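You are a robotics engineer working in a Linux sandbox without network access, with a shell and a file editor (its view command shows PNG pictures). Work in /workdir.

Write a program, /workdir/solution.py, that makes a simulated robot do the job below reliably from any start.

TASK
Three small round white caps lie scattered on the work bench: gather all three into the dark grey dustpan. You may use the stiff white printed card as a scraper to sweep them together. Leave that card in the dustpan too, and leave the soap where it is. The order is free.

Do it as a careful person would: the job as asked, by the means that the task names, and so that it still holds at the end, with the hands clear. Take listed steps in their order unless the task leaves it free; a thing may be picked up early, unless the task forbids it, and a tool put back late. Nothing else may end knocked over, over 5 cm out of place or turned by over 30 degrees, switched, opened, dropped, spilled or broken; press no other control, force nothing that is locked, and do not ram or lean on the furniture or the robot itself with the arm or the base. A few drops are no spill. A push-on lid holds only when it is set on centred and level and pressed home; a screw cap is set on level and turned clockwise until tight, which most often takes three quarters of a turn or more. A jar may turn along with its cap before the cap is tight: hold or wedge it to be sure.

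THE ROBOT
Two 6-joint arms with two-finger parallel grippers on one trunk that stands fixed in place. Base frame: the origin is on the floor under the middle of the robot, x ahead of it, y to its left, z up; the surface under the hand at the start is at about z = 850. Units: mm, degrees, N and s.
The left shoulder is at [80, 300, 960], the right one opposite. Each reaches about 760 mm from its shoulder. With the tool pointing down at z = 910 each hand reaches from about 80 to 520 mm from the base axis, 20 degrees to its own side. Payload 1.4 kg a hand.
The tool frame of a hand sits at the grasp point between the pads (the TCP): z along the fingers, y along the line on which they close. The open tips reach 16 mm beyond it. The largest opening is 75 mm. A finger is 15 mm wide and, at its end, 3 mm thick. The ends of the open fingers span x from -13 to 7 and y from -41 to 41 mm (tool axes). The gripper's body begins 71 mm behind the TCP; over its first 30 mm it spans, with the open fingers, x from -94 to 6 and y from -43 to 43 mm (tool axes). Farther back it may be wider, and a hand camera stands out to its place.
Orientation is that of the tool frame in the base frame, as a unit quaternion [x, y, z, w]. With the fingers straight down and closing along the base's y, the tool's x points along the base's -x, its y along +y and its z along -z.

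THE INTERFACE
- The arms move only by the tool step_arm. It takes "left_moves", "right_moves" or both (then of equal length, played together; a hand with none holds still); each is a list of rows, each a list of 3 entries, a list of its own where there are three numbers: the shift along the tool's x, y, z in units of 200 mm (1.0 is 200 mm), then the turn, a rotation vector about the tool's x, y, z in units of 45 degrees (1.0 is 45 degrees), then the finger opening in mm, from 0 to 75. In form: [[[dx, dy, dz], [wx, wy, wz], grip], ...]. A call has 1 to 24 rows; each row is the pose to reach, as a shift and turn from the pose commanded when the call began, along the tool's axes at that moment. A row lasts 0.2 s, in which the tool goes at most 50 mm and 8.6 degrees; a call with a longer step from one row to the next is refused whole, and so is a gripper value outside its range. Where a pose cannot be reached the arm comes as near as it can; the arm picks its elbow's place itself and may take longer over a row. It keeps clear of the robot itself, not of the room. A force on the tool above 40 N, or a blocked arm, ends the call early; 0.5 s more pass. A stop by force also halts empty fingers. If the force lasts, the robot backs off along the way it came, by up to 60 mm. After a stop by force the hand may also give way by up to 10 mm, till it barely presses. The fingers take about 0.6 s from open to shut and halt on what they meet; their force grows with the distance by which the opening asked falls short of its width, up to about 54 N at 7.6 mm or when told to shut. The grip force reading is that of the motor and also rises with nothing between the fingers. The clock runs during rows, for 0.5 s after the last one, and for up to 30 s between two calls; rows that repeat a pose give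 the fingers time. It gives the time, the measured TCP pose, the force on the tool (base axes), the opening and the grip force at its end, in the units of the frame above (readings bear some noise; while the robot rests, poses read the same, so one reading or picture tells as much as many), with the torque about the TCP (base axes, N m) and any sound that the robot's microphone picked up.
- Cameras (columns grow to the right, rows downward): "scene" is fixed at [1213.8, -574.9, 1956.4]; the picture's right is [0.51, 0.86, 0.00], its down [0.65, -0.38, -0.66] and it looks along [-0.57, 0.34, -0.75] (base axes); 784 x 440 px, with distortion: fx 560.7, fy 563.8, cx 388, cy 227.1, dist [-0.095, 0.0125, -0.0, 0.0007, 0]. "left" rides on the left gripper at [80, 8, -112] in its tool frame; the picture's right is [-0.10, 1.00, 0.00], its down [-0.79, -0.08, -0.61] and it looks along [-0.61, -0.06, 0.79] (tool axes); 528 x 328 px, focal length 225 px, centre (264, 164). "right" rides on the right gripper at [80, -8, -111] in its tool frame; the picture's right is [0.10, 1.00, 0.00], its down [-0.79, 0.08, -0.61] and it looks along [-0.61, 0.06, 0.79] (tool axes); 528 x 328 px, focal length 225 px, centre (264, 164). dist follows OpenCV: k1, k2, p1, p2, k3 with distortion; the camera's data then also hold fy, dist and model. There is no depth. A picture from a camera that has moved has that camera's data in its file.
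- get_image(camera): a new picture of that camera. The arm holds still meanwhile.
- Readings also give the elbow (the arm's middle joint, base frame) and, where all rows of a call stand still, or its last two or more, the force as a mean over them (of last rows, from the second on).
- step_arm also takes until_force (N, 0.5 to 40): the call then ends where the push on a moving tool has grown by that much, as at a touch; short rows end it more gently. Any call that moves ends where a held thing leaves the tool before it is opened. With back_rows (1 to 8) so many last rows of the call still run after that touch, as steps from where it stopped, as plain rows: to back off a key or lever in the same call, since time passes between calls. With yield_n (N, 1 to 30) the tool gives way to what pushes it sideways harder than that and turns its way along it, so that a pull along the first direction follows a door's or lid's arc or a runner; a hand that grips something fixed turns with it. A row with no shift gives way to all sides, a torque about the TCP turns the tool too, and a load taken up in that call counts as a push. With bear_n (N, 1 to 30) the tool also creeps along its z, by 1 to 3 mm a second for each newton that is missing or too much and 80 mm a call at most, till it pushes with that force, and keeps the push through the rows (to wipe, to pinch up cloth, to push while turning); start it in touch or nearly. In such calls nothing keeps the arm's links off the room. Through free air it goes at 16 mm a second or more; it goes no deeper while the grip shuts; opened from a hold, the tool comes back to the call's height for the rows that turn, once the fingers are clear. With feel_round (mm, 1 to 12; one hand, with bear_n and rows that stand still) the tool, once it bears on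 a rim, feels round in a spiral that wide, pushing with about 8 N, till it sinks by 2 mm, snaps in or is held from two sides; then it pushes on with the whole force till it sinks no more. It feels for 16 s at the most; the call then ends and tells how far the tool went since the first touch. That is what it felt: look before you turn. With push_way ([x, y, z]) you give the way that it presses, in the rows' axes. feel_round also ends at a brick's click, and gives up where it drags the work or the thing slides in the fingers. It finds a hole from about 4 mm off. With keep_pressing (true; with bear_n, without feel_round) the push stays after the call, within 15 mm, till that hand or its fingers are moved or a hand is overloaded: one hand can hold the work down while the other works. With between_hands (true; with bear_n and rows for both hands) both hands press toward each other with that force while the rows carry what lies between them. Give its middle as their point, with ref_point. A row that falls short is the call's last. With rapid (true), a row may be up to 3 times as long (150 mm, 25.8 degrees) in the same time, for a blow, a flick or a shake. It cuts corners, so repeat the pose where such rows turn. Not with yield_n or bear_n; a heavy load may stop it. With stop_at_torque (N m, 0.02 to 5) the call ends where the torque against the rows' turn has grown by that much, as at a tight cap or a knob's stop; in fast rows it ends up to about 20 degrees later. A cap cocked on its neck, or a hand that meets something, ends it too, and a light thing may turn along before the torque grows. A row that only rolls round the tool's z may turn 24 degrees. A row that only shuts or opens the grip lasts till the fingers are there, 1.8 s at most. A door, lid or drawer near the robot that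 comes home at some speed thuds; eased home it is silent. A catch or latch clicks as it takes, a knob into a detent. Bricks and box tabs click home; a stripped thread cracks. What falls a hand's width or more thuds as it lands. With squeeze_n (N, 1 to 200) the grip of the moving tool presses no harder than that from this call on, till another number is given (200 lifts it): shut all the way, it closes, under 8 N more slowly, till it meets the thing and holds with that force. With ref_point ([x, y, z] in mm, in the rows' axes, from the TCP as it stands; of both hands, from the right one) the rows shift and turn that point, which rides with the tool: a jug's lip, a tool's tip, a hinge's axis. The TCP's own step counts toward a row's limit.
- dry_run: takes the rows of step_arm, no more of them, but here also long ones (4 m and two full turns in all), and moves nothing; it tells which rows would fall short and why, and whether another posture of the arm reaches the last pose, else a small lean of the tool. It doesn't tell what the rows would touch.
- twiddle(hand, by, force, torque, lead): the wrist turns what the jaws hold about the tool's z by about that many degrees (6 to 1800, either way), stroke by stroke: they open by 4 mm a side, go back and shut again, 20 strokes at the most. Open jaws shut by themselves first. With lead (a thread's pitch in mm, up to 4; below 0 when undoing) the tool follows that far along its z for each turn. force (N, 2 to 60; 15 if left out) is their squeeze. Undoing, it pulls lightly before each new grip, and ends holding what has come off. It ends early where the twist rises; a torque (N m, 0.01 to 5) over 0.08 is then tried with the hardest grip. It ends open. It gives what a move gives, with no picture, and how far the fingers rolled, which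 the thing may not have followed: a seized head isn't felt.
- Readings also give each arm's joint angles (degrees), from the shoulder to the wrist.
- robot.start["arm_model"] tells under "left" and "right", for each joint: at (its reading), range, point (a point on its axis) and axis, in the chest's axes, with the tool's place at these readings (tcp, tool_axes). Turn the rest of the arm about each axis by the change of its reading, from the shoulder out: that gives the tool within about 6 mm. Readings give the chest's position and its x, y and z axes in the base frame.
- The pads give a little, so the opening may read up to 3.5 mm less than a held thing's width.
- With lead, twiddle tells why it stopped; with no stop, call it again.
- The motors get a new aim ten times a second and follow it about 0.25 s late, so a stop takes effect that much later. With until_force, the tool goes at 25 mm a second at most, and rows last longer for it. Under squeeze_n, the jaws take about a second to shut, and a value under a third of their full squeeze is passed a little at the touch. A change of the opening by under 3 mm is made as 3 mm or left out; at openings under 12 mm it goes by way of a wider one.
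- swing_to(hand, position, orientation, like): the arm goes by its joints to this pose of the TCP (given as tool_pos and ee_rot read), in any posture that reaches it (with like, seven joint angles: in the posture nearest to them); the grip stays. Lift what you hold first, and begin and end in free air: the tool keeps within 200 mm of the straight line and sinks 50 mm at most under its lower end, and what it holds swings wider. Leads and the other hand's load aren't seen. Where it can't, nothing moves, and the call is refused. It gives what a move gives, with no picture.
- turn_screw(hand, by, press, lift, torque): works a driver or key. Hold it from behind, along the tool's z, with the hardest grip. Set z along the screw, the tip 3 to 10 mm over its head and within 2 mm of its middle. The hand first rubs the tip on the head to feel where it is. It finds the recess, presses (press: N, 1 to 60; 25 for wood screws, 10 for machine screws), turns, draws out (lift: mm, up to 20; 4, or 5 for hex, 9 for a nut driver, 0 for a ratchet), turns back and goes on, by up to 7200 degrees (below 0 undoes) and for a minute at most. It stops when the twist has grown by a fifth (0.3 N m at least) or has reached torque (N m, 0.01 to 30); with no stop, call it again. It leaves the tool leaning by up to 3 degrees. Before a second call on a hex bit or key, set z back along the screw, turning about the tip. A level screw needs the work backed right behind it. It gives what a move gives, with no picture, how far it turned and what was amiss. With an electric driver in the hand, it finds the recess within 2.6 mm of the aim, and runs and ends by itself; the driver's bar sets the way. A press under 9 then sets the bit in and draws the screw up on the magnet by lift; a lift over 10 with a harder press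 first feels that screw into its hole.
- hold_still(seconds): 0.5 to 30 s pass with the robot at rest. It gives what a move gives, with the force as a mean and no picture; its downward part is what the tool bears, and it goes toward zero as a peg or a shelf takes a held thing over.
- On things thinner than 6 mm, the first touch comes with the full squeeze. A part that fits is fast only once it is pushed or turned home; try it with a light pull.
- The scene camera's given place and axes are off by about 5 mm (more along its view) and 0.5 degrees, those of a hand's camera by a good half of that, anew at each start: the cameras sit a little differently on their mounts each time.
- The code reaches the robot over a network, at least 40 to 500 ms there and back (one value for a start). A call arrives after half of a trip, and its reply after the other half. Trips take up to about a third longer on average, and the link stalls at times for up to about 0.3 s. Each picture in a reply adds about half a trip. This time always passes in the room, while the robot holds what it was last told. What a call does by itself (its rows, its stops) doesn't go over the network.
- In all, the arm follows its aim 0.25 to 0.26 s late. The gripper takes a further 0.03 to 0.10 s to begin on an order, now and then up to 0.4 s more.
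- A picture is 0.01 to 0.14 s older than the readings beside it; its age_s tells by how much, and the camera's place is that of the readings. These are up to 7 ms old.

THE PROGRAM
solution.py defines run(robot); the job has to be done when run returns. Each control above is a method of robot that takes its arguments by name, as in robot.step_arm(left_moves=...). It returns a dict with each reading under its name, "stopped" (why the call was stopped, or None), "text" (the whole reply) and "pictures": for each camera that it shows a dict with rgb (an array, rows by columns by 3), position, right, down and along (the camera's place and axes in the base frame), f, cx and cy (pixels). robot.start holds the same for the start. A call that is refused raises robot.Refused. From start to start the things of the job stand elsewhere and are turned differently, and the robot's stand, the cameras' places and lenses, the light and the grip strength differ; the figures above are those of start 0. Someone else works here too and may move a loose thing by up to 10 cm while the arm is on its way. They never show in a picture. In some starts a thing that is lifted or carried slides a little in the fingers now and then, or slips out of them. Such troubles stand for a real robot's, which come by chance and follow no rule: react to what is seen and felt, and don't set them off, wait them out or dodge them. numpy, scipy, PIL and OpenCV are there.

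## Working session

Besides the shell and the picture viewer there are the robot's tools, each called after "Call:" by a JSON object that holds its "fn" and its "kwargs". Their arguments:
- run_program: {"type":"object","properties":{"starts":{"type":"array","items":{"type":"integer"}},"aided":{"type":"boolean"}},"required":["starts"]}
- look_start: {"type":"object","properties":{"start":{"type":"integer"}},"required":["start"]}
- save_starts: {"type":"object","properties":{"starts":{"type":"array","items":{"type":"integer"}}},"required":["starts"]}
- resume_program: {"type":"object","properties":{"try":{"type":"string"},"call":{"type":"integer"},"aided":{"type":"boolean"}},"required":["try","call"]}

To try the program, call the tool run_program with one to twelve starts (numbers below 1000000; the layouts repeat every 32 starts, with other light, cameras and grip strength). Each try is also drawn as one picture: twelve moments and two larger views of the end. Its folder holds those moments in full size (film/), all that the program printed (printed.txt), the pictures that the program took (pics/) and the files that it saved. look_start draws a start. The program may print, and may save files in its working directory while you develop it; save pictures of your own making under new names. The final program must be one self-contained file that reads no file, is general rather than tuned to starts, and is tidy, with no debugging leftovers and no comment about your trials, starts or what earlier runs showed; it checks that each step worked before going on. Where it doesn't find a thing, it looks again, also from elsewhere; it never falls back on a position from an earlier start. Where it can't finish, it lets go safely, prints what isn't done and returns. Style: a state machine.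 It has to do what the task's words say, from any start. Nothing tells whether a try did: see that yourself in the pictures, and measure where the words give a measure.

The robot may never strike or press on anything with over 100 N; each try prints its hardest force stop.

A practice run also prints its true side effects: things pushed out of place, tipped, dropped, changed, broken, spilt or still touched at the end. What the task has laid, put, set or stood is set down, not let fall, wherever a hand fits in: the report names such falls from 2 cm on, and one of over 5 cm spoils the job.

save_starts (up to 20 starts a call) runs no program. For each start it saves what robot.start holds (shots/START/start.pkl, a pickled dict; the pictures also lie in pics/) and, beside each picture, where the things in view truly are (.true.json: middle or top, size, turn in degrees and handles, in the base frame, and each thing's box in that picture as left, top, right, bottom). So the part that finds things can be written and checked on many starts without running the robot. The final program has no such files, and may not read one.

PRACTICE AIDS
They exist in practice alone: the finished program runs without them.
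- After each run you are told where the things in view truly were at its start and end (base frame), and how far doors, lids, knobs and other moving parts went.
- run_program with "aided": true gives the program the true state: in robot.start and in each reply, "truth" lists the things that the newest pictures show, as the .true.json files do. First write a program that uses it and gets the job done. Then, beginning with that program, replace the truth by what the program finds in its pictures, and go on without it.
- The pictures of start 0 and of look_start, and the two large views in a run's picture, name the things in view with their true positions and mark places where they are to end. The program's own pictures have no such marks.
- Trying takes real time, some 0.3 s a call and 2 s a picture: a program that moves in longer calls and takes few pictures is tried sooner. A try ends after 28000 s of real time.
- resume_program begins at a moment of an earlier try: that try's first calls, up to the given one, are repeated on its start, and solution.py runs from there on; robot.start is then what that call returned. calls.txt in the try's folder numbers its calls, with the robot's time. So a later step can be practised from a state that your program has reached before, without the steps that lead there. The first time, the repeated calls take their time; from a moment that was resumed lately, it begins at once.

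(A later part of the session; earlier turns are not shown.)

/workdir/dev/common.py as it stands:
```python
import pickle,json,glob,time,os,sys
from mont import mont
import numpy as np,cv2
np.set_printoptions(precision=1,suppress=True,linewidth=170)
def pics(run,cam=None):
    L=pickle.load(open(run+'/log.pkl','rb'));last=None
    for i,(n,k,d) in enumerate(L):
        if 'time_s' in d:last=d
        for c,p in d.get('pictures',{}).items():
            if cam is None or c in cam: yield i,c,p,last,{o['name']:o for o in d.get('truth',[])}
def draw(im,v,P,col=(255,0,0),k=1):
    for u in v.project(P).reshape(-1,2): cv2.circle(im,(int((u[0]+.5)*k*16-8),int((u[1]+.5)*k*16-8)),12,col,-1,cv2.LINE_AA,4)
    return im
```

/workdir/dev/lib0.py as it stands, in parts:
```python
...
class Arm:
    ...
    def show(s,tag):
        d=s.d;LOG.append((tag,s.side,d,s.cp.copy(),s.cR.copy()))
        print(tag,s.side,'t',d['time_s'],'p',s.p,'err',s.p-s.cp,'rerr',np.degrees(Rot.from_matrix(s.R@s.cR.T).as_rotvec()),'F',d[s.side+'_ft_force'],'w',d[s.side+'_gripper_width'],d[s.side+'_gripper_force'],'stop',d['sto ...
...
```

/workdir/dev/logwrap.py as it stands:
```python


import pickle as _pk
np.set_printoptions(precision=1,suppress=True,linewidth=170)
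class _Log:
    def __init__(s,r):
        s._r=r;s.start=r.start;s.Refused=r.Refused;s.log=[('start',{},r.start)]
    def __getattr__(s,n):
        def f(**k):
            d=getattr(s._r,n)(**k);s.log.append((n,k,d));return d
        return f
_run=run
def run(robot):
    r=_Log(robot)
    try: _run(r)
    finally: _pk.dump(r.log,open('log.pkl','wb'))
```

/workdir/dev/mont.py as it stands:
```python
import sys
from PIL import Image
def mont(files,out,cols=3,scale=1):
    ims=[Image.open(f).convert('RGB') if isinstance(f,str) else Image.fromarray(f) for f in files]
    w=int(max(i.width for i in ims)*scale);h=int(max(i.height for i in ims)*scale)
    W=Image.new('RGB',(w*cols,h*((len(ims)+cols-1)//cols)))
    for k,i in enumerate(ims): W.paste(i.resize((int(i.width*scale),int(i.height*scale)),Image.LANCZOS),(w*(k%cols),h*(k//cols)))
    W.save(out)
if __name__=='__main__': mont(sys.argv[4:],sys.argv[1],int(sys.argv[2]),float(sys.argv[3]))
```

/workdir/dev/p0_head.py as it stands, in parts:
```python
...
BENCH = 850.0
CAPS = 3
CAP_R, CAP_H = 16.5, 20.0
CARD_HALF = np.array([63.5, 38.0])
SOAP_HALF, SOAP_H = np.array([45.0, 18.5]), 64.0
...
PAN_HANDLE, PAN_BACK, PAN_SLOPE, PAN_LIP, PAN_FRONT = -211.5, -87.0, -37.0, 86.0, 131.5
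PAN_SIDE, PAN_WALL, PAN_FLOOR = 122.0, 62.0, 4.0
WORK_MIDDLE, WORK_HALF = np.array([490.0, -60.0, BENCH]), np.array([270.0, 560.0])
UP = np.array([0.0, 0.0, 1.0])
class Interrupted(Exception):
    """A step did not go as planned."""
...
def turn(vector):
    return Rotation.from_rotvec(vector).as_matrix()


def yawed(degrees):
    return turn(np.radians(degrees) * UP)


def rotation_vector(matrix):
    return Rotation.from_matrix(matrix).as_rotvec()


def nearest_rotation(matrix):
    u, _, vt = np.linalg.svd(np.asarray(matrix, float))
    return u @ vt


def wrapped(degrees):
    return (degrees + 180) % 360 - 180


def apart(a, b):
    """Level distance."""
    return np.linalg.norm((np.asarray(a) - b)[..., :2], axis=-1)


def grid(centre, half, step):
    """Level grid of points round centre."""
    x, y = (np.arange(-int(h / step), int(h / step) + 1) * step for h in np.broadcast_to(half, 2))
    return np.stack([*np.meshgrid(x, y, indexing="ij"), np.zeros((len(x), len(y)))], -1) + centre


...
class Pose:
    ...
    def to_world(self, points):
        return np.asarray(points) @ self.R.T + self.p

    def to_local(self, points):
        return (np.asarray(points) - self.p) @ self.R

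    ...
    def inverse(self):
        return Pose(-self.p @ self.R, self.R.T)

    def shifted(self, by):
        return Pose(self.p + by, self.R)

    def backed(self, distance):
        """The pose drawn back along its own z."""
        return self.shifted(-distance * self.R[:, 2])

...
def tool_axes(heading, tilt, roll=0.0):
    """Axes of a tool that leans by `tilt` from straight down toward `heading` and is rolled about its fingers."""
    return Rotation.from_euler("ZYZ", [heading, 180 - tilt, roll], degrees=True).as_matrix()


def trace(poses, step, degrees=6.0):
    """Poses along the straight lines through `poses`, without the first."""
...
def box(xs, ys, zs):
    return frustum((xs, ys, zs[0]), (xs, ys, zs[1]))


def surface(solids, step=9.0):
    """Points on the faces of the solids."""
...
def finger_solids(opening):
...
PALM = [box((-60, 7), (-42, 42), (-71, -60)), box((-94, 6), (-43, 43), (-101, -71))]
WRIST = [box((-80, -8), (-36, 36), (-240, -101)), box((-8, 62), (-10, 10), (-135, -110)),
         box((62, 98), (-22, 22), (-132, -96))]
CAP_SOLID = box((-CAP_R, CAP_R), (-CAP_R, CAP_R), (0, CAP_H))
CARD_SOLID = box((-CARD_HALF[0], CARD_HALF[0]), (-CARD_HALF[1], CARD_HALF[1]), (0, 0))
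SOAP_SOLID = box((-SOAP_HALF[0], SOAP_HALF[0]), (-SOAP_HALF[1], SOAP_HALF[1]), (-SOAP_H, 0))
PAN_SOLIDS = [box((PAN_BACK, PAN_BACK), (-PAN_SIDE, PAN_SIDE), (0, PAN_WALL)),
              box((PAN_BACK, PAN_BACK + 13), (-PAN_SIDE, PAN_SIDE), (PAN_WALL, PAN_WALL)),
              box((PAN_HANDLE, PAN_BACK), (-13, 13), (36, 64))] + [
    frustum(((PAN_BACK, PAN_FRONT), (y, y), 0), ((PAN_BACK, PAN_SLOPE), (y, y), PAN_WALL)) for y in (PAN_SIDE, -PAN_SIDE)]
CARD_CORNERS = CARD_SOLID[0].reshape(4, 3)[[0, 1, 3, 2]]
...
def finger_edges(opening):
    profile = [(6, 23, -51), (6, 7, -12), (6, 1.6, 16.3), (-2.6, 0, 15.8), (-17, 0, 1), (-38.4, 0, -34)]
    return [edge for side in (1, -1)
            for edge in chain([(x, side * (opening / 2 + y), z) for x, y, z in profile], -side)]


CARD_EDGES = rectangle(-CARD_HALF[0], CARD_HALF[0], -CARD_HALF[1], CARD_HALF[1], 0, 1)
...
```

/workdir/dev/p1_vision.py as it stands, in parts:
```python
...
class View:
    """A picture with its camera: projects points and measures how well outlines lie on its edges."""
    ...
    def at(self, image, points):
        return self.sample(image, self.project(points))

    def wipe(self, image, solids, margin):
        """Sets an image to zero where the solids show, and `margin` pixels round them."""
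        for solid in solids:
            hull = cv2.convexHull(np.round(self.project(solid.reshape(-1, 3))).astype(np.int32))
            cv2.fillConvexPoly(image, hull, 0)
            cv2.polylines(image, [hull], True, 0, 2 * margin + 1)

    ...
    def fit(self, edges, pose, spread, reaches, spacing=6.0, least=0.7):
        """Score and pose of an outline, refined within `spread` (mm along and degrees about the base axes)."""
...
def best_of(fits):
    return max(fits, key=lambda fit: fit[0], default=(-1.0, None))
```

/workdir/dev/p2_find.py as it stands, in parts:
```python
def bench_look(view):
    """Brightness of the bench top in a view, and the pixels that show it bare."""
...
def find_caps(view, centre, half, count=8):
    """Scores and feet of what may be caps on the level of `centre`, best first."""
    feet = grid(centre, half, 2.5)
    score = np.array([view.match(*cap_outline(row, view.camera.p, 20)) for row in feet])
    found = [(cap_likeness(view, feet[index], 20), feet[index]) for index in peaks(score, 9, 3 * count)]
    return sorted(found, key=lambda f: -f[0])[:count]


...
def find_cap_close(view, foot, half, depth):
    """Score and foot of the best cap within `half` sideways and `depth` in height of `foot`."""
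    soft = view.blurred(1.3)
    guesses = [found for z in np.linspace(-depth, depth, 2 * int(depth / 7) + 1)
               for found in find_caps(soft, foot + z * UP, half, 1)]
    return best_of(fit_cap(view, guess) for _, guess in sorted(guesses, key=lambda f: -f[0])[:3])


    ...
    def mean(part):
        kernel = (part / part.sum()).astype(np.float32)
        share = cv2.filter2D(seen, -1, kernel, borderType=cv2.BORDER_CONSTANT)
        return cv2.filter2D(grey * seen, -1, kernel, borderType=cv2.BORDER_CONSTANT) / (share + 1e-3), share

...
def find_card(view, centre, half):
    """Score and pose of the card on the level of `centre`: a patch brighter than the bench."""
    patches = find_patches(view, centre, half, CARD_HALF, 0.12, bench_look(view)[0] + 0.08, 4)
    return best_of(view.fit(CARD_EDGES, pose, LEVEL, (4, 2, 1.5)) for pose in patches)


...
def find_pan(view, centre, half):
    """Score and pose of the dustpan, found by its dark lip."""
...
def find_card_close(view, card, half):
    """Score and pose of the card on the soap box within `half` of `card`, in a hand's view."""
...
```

```bash
cd /workdir/dev; cat > p3_arm.py <<'E'


# ---------------------------------------------------------------- moving

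class Arm:
    """One arm: its kinematics, its camera, its last readings and the pose that it was last told."""

    def __init__(self, robot, side):
        self.robot, self.side = robot, side
        model = robot.start["arm_model"][side]
        chest = Pose(robot.start["chest position"], np.array(robot.start["chest axes"]).T)
        self.used = [i for i, (low, high) in enumerate(model["range"]) if high > low]
        self.rest = np.radians(model["at"])[self.used]
        self.limits = np.radians(model["range"])[self.used] + np.radians([4, -4])
        self.limits[2, 0] = np.radians(25)
        self.pivots = chest.to_world(np.array(model["point"])[self.used])
        self.axes = np.array(model["axis"])[self.used] @ chest.R.T
        self.rest_pose = Pose(chest.to_world(model["tcp"]), chest.R @ nearest_rotation(model["tool_axes"]).T)
        self.read(robot.start)
        self.aim, self.grip = self.pose, float(np.clip(self.width, 0, 75))
        self.camera = self.pose.inverse() @ View(robot.start["pictures"][side]).camera
        self.mount_error = np.zeros(3)
        # What this arm reads at a place, less what the scene camera tells of it.
        self.offset = np.zeros(3)
        outward = np.sign(self.pivots[0, 1]) * 60
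        self.home = Pose([*(self.pivots[0] + 210 * yawed(outward)[:, 0])[:2], BENCH + 150], tool_axes(outward, 0))

    def read(self, reply):
        self.pose = Pose(reply[self.side + "_tool_pos"], Rotation.from_quat(reply[self.side + "_ee_rot"]).as_matrix())
        self.joints = np.radians(reply[self.side + "_joint angles"])[self.used]
        self.width = reply[self.side + "_gripper_width"]

    def forward(self, joints):
        """Tool pose, joint pivots and joint axes at these angles."""
        R, t, pivots, axes = np.eye(3), np.zeros(3), [], []
        for pivot, axis, Q in zip(self.pivots, self.axes, turn(self.axes * (joints - self.rest)[:, None])):
            pivots.append(R @ pivot + t)
            axes.append(R @ axis)
            R, t = R @ Q, R @ (pivot - Q @ pivot) + t
        return Pose(R @ self.rest_pose.p + t, R @ self.rest_pose.R), np.array(pivots), np.array(axes)

    def solve(self, pose, joints=None):
        """Joint angles for a pose, or None where it is out of reach."""
        joints = self.rest if joints is None else joints
        for _ in range(25):
            now, pivots, axes = self.forward(joints)
            error = np.r_[pose.p - now.p, 200 * rotation_vector(pose.R @ now.R.T)]
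            if np.linalg.norm(error) < 0.2:
                return joints
            J = np.vstack([np.cross(axes, now.p - pivots).T, 200 * axes.T])
            step = np.linalg.solve(J.T @ J + 100 * np.eye(6), J.T @ error)
            joints = np.clip(joints + step * min(1, 0.5 / np.abs(step).max()), *self.limits.T)
        return None

    def reaches(self, poses):
        joints = self.rest
        for pose in poses:
            joints = self.solve(pose.shifted(self.offset), joints)
            if joints is None:
                return False
        return True

    def heading_to(self, point):
        x, y = (point - self.pivots[0])[:2]
        return np.degrees(np.arctan2(y, x))

    def solids(self):
        """The whole arm, roughly."""
        pivots = self.forward(self.joints)[1]
        cube = box((-40, 40), (-40, 40), (-40, 40))
        links = [np.stack([cube + a, cube + b]) for a, b in zip(pivots, pivots[1:])]
        return links + [self.pose.to_world(s) - self.offset for s in finger_solids(self.width) + PALM + WRIST]

    def picture(self):
        picture = self.robot.get_image(camera=self.side)["pictures"][self.side]
        view = View(picture, self.pose.R @ self.mount_error)
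        self.pose = view.camera.shifted(-view.shift) @ self.camera.inverse()
        return view

    def look(self):
        view = self.picture()
        view.wipe(view.open, [self.pose.to_world(s) for s in finger_solids(self.width) + PALM], 2)
        return view

    def calibrate(self):
        """Finds how the camera sits on its mount from where the fingers show."""
        score, fingers = self.picture().fit(finger_edges(self.width), self.pose, (4, 4, 4, 0.05, 0.05, 0.05),
                                            (12, 6, 3, 1.5), 3)
        if score > 0.6:
            self.mount_error = self.mount_error - self.pose.to_local(fingers.p)

    def swing(self, pose):
        """Goes by the joints; both ends have to lie well above the things."""
        joints = self.solve(pose)
        if joints is None:
            raise Interrupted("a pose is out of reach")
        like = np.zeros(len(self.robot.start["arm_model"][self.side]["at"]))
        like[self.used] = np.degrees(joints)
        reply = self.robot.swing_to(hand=self.side, position=pose.p.tolist(),
                                    orientation=Rotation.from_matrix(pose.R).as_quat().tolist(), like=like.tolist())
        self.finish(reply, pose)

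    def play(self, rows, **options):
        """Runs (pose, opening) rows."""
        for first in range(0, len(rows), 24):
            part = rows[first:first + 24]
            moves = [[(self.aim.to_local(pose.p) / 200).tolist(),
                      (np.degrees(rotation_vector(self.aim.R.T @ pose.R)) / 45).tolist(), float(grip)]
                     for pose, grip in part]
            self.grip = part[-1][1]
            self.finish(self.robot.step_arm(**{self.side + "_moves": moves}, **options), part[-1][0])

    def finish(self, reply, aim):
        self.read(reply)
        self.aim = self.pose if reply["stopped"] else aim
        if reply["stopped"]:
            raise Interrupted(reply["stopped"])

    def move(self, *poses, step=30.0, grip=None):
        path = trace([self.aim, *poses], step)
        self.play([(pose, self.grip if grip is None else grip) for pose in path + path[-1:]])

    def reach(self, pose, step=10.0):
        """Brings the reading to `pose`: the soft joints trail, so the command leads by as much as they do now."""
        self.move(pose.shifted(np.clip(self.aim.p - self.pose.p, -15, 15)), step=step)

    def set_grip(self, *openings, **options):
        self.play([(self.aim, opening) for opening in openings], **options)

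    def aloft(self, pose):
        """A pose above `pose` from which to swing: drawn in and leaned out as far as the reach needs."""
        up = pose.shifted(max(0, BENCH + 150 - pose.p[2]) * UP)
        outward = yawed(self.heading_to(up.p))
        options = (Pose(up.p - inward * outward[:, 0], turn(-np.radians(lean) * outward[:, 1]) @ up.R)
                   for inward in (0, 25, 50, 80) for lean in (0, 10, 20))
        return next((option for option in options if self.solve(option) is not None), up)

    def go_over(self, pose, grip):
        self.swing(self.aloft(pose))
        self.move(pose, grip=grip)

    def park(self):
        if apart(self.aim.p, self.home.p) > 10:
            clear = self.aim.shifted(max(0, BENCH + 110 - self.aim.p[2]) * UP)
            self.move(clear, self.aloft(clear))
            self.swing(self.home)


# ---------------------------------------------------------------- planning, in the scene camera's frame

ROOMY = 25.0
CAP_IN_TOOL = np.array([-1.0, 0.0, 10.0])
CAP_OPEN, CAP_RELEASE, CAP_HOVER = 70.0, 50.0, 95.0
CARD_OPEN, CARD_RELEASE, CARD_TILT = 38.0, 60.0, 80.0
CARD_EDGE_IN_TOOL = 4.0


class Hand:
    """Points on a hand and its load, in the tool's frame."""

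    def __init__(self, opening, load=np.zeros((0, 3))):
        self.body = surface(PALM + WRIST, 11)
        self.points = np.vstack([self.body, surface(finger_solids(opening)), load])


class Obstacles:
    def __init__(self, *clouds):
        self.tree = cKDTree(np.vstack([np.zeros((1, 3)), *clouds]))

    def distance(self, points):
        return self.tree.query(points)[0]

    def clearance(self, hand, poses):
        """Least gap between the hand and the things, or between its body and the bench, up to ROOMY."""
        points = np.vstack([pose.to_world(hand.points) for pose in poses])
        points = points[points[:, 2] < self.tree.maxes[2] + ROOMY]
        gap = self.tree.query(points, distance_upper_bound=ROOMY)[0].min(initial=ROOMY)
        return min(gap, min((hand.body @ pose.R[2]).min() + pose.p[2] for pose in poses) - BENCH)


def crowding(gap):
    """Cost of a gap."""
    return (ROOMY - min(gap, ROOMY)) ** 2 / 8


def cheapest(options, price):
    """The option of least cost. Each is (cost, ...); `price` gives what it costs on top, or infinity."""
    best, least = None, np.inf
    for option in sorted(options, key=lambda option: option[0]):
        if option[0] >= least:
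            break
        cost = option[0] + price(least - option[0], *option[1:])
        if cost < least:
            best, least = option[1:], cost
    return least, best


def posture_price(arm, obstacles, hand, poses, budget):
    cost = crowding(obstacles.clearance(hand, poses))
    return cost if cost < budget and arm.reaches(poses) else np.inf


def cap_grasp(foot, heading, tilt):
    R = tool_axes(heading, tilt)
    return Pose(foot + (CAP_H / 2 + 1) * UP - R @ CAP_IN_TOOL, R)


def plan_cap_pose(arm, obstacles, spots, tilt, opening):
    """Cost and (foot, heading) of the best way to hold a cap at one of the (cost, foot) spots with this tilt."""
    hand = Hand(opening)
    furthest = 470 + 4.2 * tilt

    def price(budget, foot, heading):
        pose = cap_grasp(foot, heading, tilt)
        return posture_price(arm, obstacles, hand, [pose.shifted(12 * pose.R[:, 2] * (1, 1, 0)), pose.backed(30),
                                                    pose.backed(CAP_HOVER), pose.shifted(35 * UP)], budget)

    return cheapest([(cost + 0.06 * abs(swivel), foot, arm.heading_to(foot) + swivel) for cost, foot in spots
                     if apart(foot, arm.pivots[0]) < furthest for swivel in (0, 20, -20, 45, -45, 70, -70, 95, -95)], price)


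def plan_cap(arm, obstacles, foot, spots):
    """Cost, heading and tilt for taking a cap so that it can be set down level at one of the spots."""
    def price(_, tilt):
        cost, take = plan_cap_pose(arm, obstacles, [(0, foot)], tilt, CAP_OPEN)
        headings[tilt] = take and take[1]
        return cost + plan_cap_pose(arm, obstacles, spots, tilt, CAP_RELEASE)[0] if take else np.inf

    headings = {}
    cost, best = cheapest([(0, 20), (1, 27), (2, 12), (3, 34), (7, 40)], price)
    return (cost, headings[best[0]], best[0]) if best else (np.inf, None, None)


def plan_route(arm, obstacles, hand, start, end, lifts, gates=()):
    """The lowest clear way from above start to above end, straight or by one turning point."""
    side = np.cross(UP, end.p - start.p) / max(apart(end.p, start.p), 1)
    vias = [(start.p + end.p) / 2 + d * side for d in (0, 35, -35, 70, -70)] + list(gates)

    def routes():
        for lift, via in itertools.product(lifts, vias):
            a, b = (Pose([*pose.p[:2], max(pose.p[2], end.p[2] + lift)], pose.R) for pose in (start, end))
            share = apart(a.p, via) / max(apart(a.p, via) + apart(b.p, via), 1)
            spin = turn(share * rotation_vector(a.R.T @ b.R))
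            yield lift, [a, Pose([*via[:2], a.p[2]], a.R @ spin), b]

    def price(budget, route):
        return posture_price(arm, obstacles, hand, trace(route, 25, 12), budget)

    route = cheapest([(0.2 * lift + 0.03 * (apart(r[0].p, r[1].p) + apart(r[1].p, r[2].p)), r)
                      for lift, r in routes()], price)[1]
    if route is None:
        raise Interrupted("no way to carry it")
    return route[0]


def card_grasp(card, edge, swivel, slide, roll):
    """Tool pose that has an edge of the card (0 to 3) between its open fingers, which close from above and below."""
    heading = card.yaw + 90 * edge
    inward, sideways, _ = yawed(heading).T
    R = tool_axes(heading + swivel, CARD_TILT, roll)
    middle = card.p - inward * CARD_HALF[edge % 2] + sideways * slide * np.sign(roll)
    return Pose(middle + 7 * UP - CARD_EDGE_IN_TOOL * R[:, 2], R)


def card_stations(grasp):
    """Where the hand looks at the card from: high up, and close in front of it."""
    across = np.cross(UP, grasp.R[:, 2])
    high = Pose(grasp.p, turn(np.radians(20) * across / np.linalg.norm(across)) @ grasp.R).backed(85).shifted(15 * UP)
    return high, grasp.shifted(-45 * grasp.R[:, 2] * (1, 1, 0) + 4 * UP)


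def plan_card_grasp(arm, obstacles, card):
    hand = Hand(CARD_OPEN)

    def price(budget, *how):
        grasp = card_grasp(card, *how)
        return posture_price(arm, obstacles, hand, [*card_stations(grasp), grasp, grasp.shifted(50 * UP)], budget)

    return cheapest([(6 * (edge % 2 == 0) + 0.2 * abs(swivel) + 0.1 * abs(slide - 6) + 2 * (roll < 0),
                      edge, swivel, slide, roll)
                     for edge, swivel, slide, roll in itertools.product(range(4), (0, 15, -15), (6, -12, 22), (90, -90))
                     if abs(wrapped(card.yaw + 90 * edge + swivel - arm.heading_to(card.p))) < 80], price)[1]


def plan_card_rest(arm, obstacles, pan, held, roll):
    """Tool pose at which the far edge of the card, which is `held` so in the tool, touches the pan's floor."""
    corners = held.to_world(CARD_CORNERS)
    far = corners[np.argsort(-corners[:, 2])[:2]].mean(0)
    hand = Hand(CARD_RELEASE)
    options = []
    for heading in pan.yaw + np.arange(0, 360, 15):
        swivel = abs(wrapped(heading - arm.heading_to(pan.p)))
        if swivel > 80:
            continue
        level = tool_axes(heading, 90, roll)
        for middle in pan.to_world(grid([5, 0, PAN_FLOOR], (24, 60), 12).reshape(-1, 3)):
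            flat = pan.to_local(middle + (corners - held.p) @ level.T)
            margin = min(flat[:, 0].min() - PAN_BACK, PAN_LIP + 22 - flat[:, 0].max(), PAN_SIDE - np.abs(flat[:, 1]).max())
            if margin < 10:
                continue
            beyond = (middle - pan.p) @ yawed(arm.heading_to(pan.p))[:, 0]
            cost = 2 * crowding(margin - 5) + 0.04 * swivel - 0.12 * beyond
            for tilt in (54, 47, 40):
                R = tool_axes(heading, tilt, roll)
                p = middle + level @ (far - held.p) - R @ far
                options.append((cost + 0.25 * (54 - tilt), Pose([*p[:2], middle[2] - (corners @ R[2]).min()], R)))

    def price(budget, pose):
        return posture_price(arm, obstacles, hand, [pose.shifted(-8 * UP), pose.backed(35), pose.shifted(60 * UP)], budget)

    rest = cheapest(options, price)[1]
    if rest is None:
        raise Interrupted("no place for the card in the pan is within reach")
    return rest[0]


class Survey:
    """What the bench holds beside the known things, from a view of the scene camera."""

    def __init__(self, view, known):
        self.view = view
        self.places = grid(WORK_MIDDLE, WORK_HALF + (70, 150), 6)
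        bare = bench_look(view)[1]
        busy = cv2.morphologyEx(view.open - bare, cv2.MORPH_OPEN, np.ones((4, 4)))
        plain = (view.at(view.open - busy, self.places) > 0.5).astype(np.uint8)
        _, labels, stats, _ = cv2.connectedComponentsWithStats(cv2.erode(plain, np.ones((3, 3))), connectivity=4)
        self.top = np.zeros_like(plain)
        self.free = np.zeros(plain.shape)
        if len(stats) > 1:
            main = cv2.dilate((labels == 1 + stats[1:, cv2.CC_STAT_AREA].argmax()).astype(np.uint8), np.ones((3, 3)))
            cv2.fillConvexPoly(self.top, cv2.convexHull(cv2.findNonZero(main)), 1)
            self.free = 6 * cv2.distanceTransform(main, cv2.DIST_L2, 5)
        view.wipe(busy, known, 4)
        busy = cv2.morphologyEx(busy, cv2.MORPH_OPEN, np.ones((5, 5)))
        column, points = cv2.erode(self.top, np.ones((3, 3))) > 0, []
        for z in np.arange(0, SOAP_H + 1, 8):
            column &= view.at(busy, self.places + z * UP) > 0.5
            points.append(self.places[column] + z * UP)
        self.clutter = np.vstack(points)
E
cat > p4_job.py <<'E'


# ---------------------------------------------------------------- the job

def in_pan(pan, point, margin=0.0):
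    x, y, _ = pan.to_local(point)
    return PAN_BACK < x < PAN_LIP - margin and abs(y) < PAN_SIDE


class Job:
    """A state machine: each state is a method that returns the next one."""

    def __init__(self, robot):
        self.robot = robot
        self.left, self.right = Arm(robot, "left"), Arm(robot, "right")
        self.arm = self.right
        self.pan = self.card = self.survey = None
        self.caps, self.caps_in_pan, self.no_cap_at = [], [], []
        self.delivered = 0
        self.setbacks = 0

    def run(self):
        state = self.prepare
        while state is not None:
            print('STATE', state.__name__)
            try:
                state = state()
            except (Interrupted, self.robot.Refused) as reason:
                print(f"{state.__name__}: {reason}")
                self.setbacks += 1
                state = self.recover if self.setbacks < 8 else None

    def scene(self):
        view = View(self.robot.get_image(camera="scene")["pictures"]["scene"])
        view.wipe(view.open, self.left.solids() + self.right.solids(), 1)
        return view

    def obstacles(self, but=None):
        caps = [CAP_SOLID + foot for foot in self.caps + self.caps_in_pan if foot is not but]
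        solids = [self.pan.to_world(s) for s in PAN_SOLIDS] + caps
        if self.card is not None and self.card.p[2] > BENCH + 30 and self.card is not but:
            solids += [self.card.to_world(s) for s in (CARD_SOLID, SOAP_SOLID)]
        return Obstacles(surface(solids, 7), self.survey.clutter)

    def prepare(self):
        for arm in (self.right, self.left):
            arm.park()
            arm.calibrate()
            print('mount', arm.mount_error)
        return self.look_round

    def look_round(self):
        for arm in (self.right, self.left):
            arm.park()
        view = self.scene()
        score, self.pan = find_pan(view, WORK_MIDDLE, WORK_HALF)
        print(f'pan {score:.2f}', self.pan.p, self.pan.yaw)
        if score < 0.4:
            raise Interrupted("the dustpan is not in view")
        score, self.card = best_of(find_card(view, WORK_MIDDLE + z * UP, WORK_HALF) for z in (SOAP_H, 2))
        print(f'card {score:.2f}', self.card.p, self.card.yaw)
        found = find_caps(view, WORK_MIDDLE, WORK_HALF)
        print('caps', [(round(float(s), 2), f[:2].round().tolist()) for s, f in found if s > .35])
        self.caps_in_pan = [foot for score, foot in found if score > 0.55 and in_pan(self.pan, foot)]
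        missing = CAPS - max(self.delivered, len(self.caps_in_pan))
        self.caps = [foot for score, foot in found if score > 0.4 and not in_pan(self.pan, foot)
                     and all(apart(foot, place) > 15 for place in self.no_cap_at)][:missing]
        known = [self.pan.to_world(box((PAN_BACK, PAN_FRONT), (-PAN_SIDE, PAN_SIDE), (0, PAN_WALL))),
                 self.pan.to_world(PAN_SOLIDS[2]), self.card.to_world(CARD_SOLID)] + [CAP_SOLID + f for f in self.caps]
        on_soap = not in_pan(self.pan, self.card.p) and score > 0.6 and not hasattr(self, 'laid')
        if on_soap:
            known.append(self.card.to_world(SOAP_SOLID))
        self.survey = Survey(view, known)
        if on_soap:
            return self.take_card
        return self.take_cap if self.caps else None

    def take_card(self):
        arm = self.arm = self.right
        how = plan_card_grasp(arm, self.obstacles(but=self.card), self.card)
        print('how', how)
        if how is None:
            raise Interrupted("the card is out of reach")
        self.roll = how[-1]
        card = self.card.shifted(arm.offset)

        def sight(half):
            score, seen = find_card_close(arm.look(), Pose(card.p, yawed(card.yaw)), half)
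            print(f'sight {score:.2f}', seen.p, np.degrees(rotation_vector(seen.R @ self.card.R.T)), 'err', card_grasp(seen, *how).p - arm.pose.p)
            if score < 0.65:
                raise Interrupted("the card is not where it was")
            return seen

        arm.go_over(card_stations(card_grasp(card, *how))[0], 75)
        card = sight(48)
        arm.move(card_stations(card_grasp(card, *how))[1], grip=CARD_OPEN)
        card = sight(16)
        arm.reach(card_grasp(card, *how).shifted(-20 * card_grasp(card, *how).R[:, 2] * (1, 1, 0)))
        for _ in range(4):
            arm.reach(card_grasp(card, *how), step=6)
            card = sight(8)
            error = arm.pose.to_local(card_grasp(card, *how).p)
            if abs(error[2]) < 2.5 and abs(error[1]) < 6:
                break
        arm.offset = card.p - self.card.p
        self.held = Pose(arm.pose.to_local(card.p), arm.pose.R.T @ card.R)
        level = Pose(card_grasp(card, *how).p - 7 * UP, tool_axes(card.yaw + 90 * how[0] + how[1], 90, self.roll))
        self.held = (level.inverse() @ Pose(card.p, yawed(card.yaw))).shifted(error)
        self.held.p[1] = 0
        arm.set_grip(30, 22, 14, 6, 0, 0, squeeze_n=200)
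        arm.move(arm.aim.shifted(40 * UP), step=10)
        return self.lay_card

    def lay_card(self):
        arm = self.arm
        obstacles = self.obstacles()
        rest = plan_card_rest(arm, obstacles, self.pan, self.held, self.roll)
        print('rest', self.pan.to_local(rest.p), rest.R[:, 2], 'held', self.held.p)
        hand = Hand(0, self.held.to_world(surface([CARD_SOLID])))
        route = plan_route(arm, obstacles, hand, arm.aim.shifted(-arm.offset), rest, (55, 75, 95))
        arm.move(*[pose.shifted(arm.offset) for pose in route])
        view = self.scene()
        expected = (arm.pose @ self.held).shifted(-arm.offset)
        score, seen = view.fit(CARD_EDGES, expected, (15, 15, 1, 2, 2, 6), (10, 6, 3, 1.5), least=0.5)
        print(f'held {score:.2f}', seen.p - expected.p, np.degrees(rotation_vector(seen.R @ expected.R.T)))
        if score > 0.6:
            arm.offset = arm.offset - (seen.p - expected.p) * (1, 1, 0)
        rest = rest.shifted(arm.offset)
        arm.move(rest.shifted(22 * UP), step=15)
        arm.reach(rest.shifted(-2 * UP), step=6)
        print('down', arm.pose.p - rest.p)
        arm.set_grip(12, 20, 28, 36, 44, 52, CARD_RELEASE)
        back = -rest.R[:, 2] * (1, 1, 0)
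        arm.move(arm.aim.shifted(28 * back + 4 * UP), step=6)
        self.laid = True
        return self.look_round

    def pan_spots(self):
        """(cost, foot) of places for a cap in the pan: well inside it, off the card and away from other caps."""
        spots = []
        for local in grid([-5, 0, PAN_FLOOR], (51, 85), 17).reshape(-1, 3):
            foot = self.pan.to_world(local)
            wall = min(local[0] - PAN_BACK, PAN_LIP - 8 - local[0], PAN_SIDE - abs(local[1])) - CAP_R
            cap = min([apart(foot, other) for other in self.caps_in_pan], default=np.inf) - 2 * CAP_R
            card = (np.abs(self.card.to_local(foot)[:2]) - CARD_HALF).max() - CAP_R
            if cap > 10:
                spots.append((crowding(wall) + crowding(cap) + 0.4 * crowding(max(card + 8, 0)), foot))
        return sorted(spots, key=lambda spot: spot[0])[:25]

    def relay_spots(self, foot):
        """(cost, foot) of free places on the bench that both arms reach."""
        places, free = self.survey.places[::3, ::3].reshape(-1, 3), self.survey.free[::3, ::3].ravel()
        stretch = np.maximum(apart(places, self.right.pivots[0]), apart(places, self.left.pivots[0]))
        cost = 0.15 * np.maximum(stretch - 470, 0) + 0.6 * np.maximum(75 - free, 0) + 0.02 * apart(places, foot)
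        return [(cost[i], places[i]) for i in np.argsort(cost)[:12] if free[i] > 30]

    def take_cap(self):
        foot = self.cap = min(self.caps, key=lambda foot: apart(foot, self.right.pivots[0]))
        obstacles = self.obstacles(but=foot)
        direct = plan_cap(self.right, obstacles, foot, self.pan_spots())
        relayed = plan_cap(self.left, obstacles, foot, self.relay_spots(foot))
        near = apart(foot, self.right.pivots[0]) < 560
        arm = self.arm = self.right if direct[0] < np.inf and (near or direct[0] < relayed[0] + 5) else self.left
        cost, heading, self.tilt = direct if arm is self.right else relayed
        print('plan', arm.side, direct, relayed)
        if cost == np.inf:
            raise Interrupted("a cap is out of reach")
        seen = foot + arm.offset

        def sight(half, depth):
            score, found = find_cap_close(arm.look(), seen, half, depth)
            print(f'sight {score:.2f}', found, 'err', arm.pose.to_local(cap_grasp(found, heading, self.tilt).p))
            if score < 0.45:
                raise Interrupted("no cap where one seemed to be")
            return found

        arm.go_over(cap_grasp(seen, heading, self.tilt).backed(CAP_HOVER), CAP_OPEN)
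        seen = sight(50, 21)
        arm.move(cap_grasp(seen, heading, self.tilt).backed(36), step=15)
        seen = sight(15, 7)
        for _ in range(4):
            arm.reach(cap_grasp(seen, heading, self.tilt), step=8)
            seen = sight(8, 0)
            error = cap_grasp(seen, heading, self.tilt).p - arm.pose.p
            ahead, aside, up = error @ yawed(heading)
            if abs(ahead) < 3.5 and abs(aside) < 8 and abs(up) < 3.5:
                break
        arm.offset = seen - foot
        self.cap_in_tool = arm.pose.to_local(seen) * (1, 0, 1)
        arm.set_grip(0, 0, squeeze_n=25)
        print('width', arm.width)
        if not 25 < arm.width < 38:
            raise Interrupted("the cap is not between the fingers")
        return self.set_cap

    def set_cap(self):
        arm = self.arm
        obstacles = self.obstacles(but=self.cap)
        spots = self.pan_spots() if arm is self.right else self.relay_spots(self.cap)
        foot, heading = plan_cap_pose(arm, obstacles, spots, self.tilt, CAP_RELEASE)[1]
        R = tool_axes(heading, self.tilt)
        rest = Pose(foot - R @ self.cap_in_tool, R)
        hand = Hand(2 * CAP_R, self.cap_in_tool + surface([CAP_SOLID]) @ R)
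        gates = self.pan.to_world([(PAN_FRONT + 20, y, 0) for y in (-70, 0, 70)]) if arm is self.right else ()
        route = plan_route(arm, obstacles, hand, arm.pose.shifted(-arm.offset), rest, (26, 48, 70, 90), gates)
        print('spot', foot, self.pan.to_local(foot), heading, 'lift', route[2].p[2] - rest.p[2])
        arm.move(route[0].shifted(arm.offset), step=12)
        arm.move(*[pose.shifted(arm.offset) for pose in route[1:]], step=25)
        rest = rest.shifted(arm.offset)
        arm.move(rest.shifted(14 * UP), step=12)
        arm.reach(rest.shifted(-4 * UP), step=6)
        print('down', arm.pose.p - rest.p, 'width', arm.width)
        arm.set_grip(38, 44, CAP_RELEASE)
        arm.move(rest.backed(20).shifted(12 * UP), rest.backed(70).shifted(12 * UP), step=15)
        score, seen = find_cap_close(arm.look(), foot + arm.offset, 20, 7)
        print(f'set {score:.2f}', seen - foot - arm.offset)
        if arm is self.right and score > 0.45:
            self.delivered += 1
        return self.look_round

    def recover(self):
        self.arm.set_grip(60)
        return self.look_round


def run(robot):
    Job(robot).run()
E
cat > build.sh <<'E'
#!/bin/bash
cd /workdir/dev; cat p0_head.py p1_vision.py p2_find.py p3_arm.py p4_job.py > prog.py
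if [ "$1" = final ]; then cp prog.py ../solution.py; else cat prog.py logwrap.py > ../solution.py; fi
python3 -m py_compile ../solution.py && rm -rf ../__pycache__
E
chmod +x build.sh; ./build.sh
cat > fake.py <<'E'
# offline check of the planners on saved starts
from prog import *
from common import *
import prog
class Fake:
    Refused=KeyError
    def __init__(s,start,scene):s.start=start;s.scene=scene
    def get_image(s,camera):return {'pictures':{'scene':s.scene}}
if __name__=='__main__':
  for run in sys.argv[1:]:
    L=pickle.load(open(f'../runs/{run}/log.pkl','rb'))
    sc=[p for i,c,p,d,T in pics(f'../runs/{run}',['scene'])][1]
    j=Job(Fake(L[0][2],sc))
    for a in(j.left,j.right):a.aim=a.pose=a.home;a.joints=a.solve(a.home)
    t=time.time();j.look_round();print('t',time.time()-t)
    t=time.time();how=plan_card_grasp(j.right,j.obstacles(but=j.card),j.card);print(how,time.time()-t)
    t=time.time();r=plan_card_rest(j.right,j.obstacles(),j.pan,Pose([-6,0,42],[[1,0,0],[0,0,1],[0,-1,0]]),90);print(j.pan.to_local(r.p),r.R[:,2]*100,time.time()-t)
    for f in j.caps:
        t=time.time();print(f,plan_cap(j.right,j.obstacles(but=f),f,j.pan_spots()),plan_cap(j.left,j.obstacles(but=f),f,j.relay_spots(f)),j.relay_spots(f)[0],time.time()-t)
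    v=j.survey.view;im=v.picture['rgb'].copy();im[v.open==0]//=2
    c=j.survey.clutter;draw(im,v,c[c[:,2]==850][::2]);draw(im,v,c[c[:,2]==914][::2],(255,255,0));draw(im,v,j.survey.places[j.survey.free>60][::2],(0,255,0))
    mont([im],f'../m_{run[-1]}.png',1)
E
python3 fake.py 006_start0 006_start5; python3 mont.py ../m0.png 2 1 ../m_0.png ../m_5.png
```

```text
pan 0.98 [ 489.1 -341.1  849.9] 80.75248282092008
card 0.94 [548.1  14.  914. ] 90.51256388957043
caps [(0.79, [408.0, 5.0]), (0.79, [425.0, 122.0]), (0.51, [555.0, 155.0]), (0.39, [645.0, -465.0])]
t 3.522847890853882
(0, -15, 6, 90) 0.05539369583129883
[ 11.  -34.6  65.3] [ 63.4 -10.3 -76.6] 0.05399894714355469
[407.5   5.  850. ] (np.float64(3.5857157673952003), np.float64(21.264040357067174), 12) (np.float64(34.93506621063712), np.float64(-110.33820293348637), 34) (np.float64(14.822895413672798), array([ 424., -102.,  850.])) 0.6727430820465088
[425.  122.5 850. ] (np.float64(7.165181942225338), np.float64(94.16938096793879), 34) (np.float64(22.096539656844023), np.float64(-70.94641210815817), 27) (np.float64(17.147645519628416), array([ 424., -102.,  850.])) 0.588015079498291
[555. 155. 850.] (inf, None, None) (np.float64(20.995955127061706), np.float64(-16.337513110222897), 27) (np.float64(18.3085937326192), array([ 442., -102.,  850.])) 0.19361472129821777
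pan 0.82 [ 451.1 -272.5  849.8] -89.93956079958285
card 0.98 [502.5  27.8 914.1] 89.62424480905676
caps [(0.88, [362.0, 18.0]), (0.83, [382.0, 138.0]), (0.62, [512.0, 168.0])]
t 3.5130889415740967
(3, 0, 6, -90) 0.05304741859436035
[-1.  27.5 58.6] [ 73.1   0.1 -68.2] 0.035834312438964844
[362.5  17.5 850. ] (np.float64(2.7158253184904355), np.float64(1.3674460098528272), 20) (np.float64(25.784159243147347), np.float64(1.9573987539096223), 20) (np.float64(19.709045695889746), array([352., -48., 850.])) 0.5813391208648682
[382.5 137.5 850. ] (np.float64(3.883734853464115), np.float64(98.58974068447381), 27) (np.float64(28.31943288866899), np.float64(-26.749463794461125), 12) (np.float64(22.142134229230784), array([352., -48., 850.])) 0.5104515552520752
[512.5 167.5 850. ] (inf, None, None) (np.float64(31.752571511750197), np.float64(-16.329208802736513), 27) (np.float64(23.756350549111467), array([352., -48., 850.])) 0.3243536949157715
```

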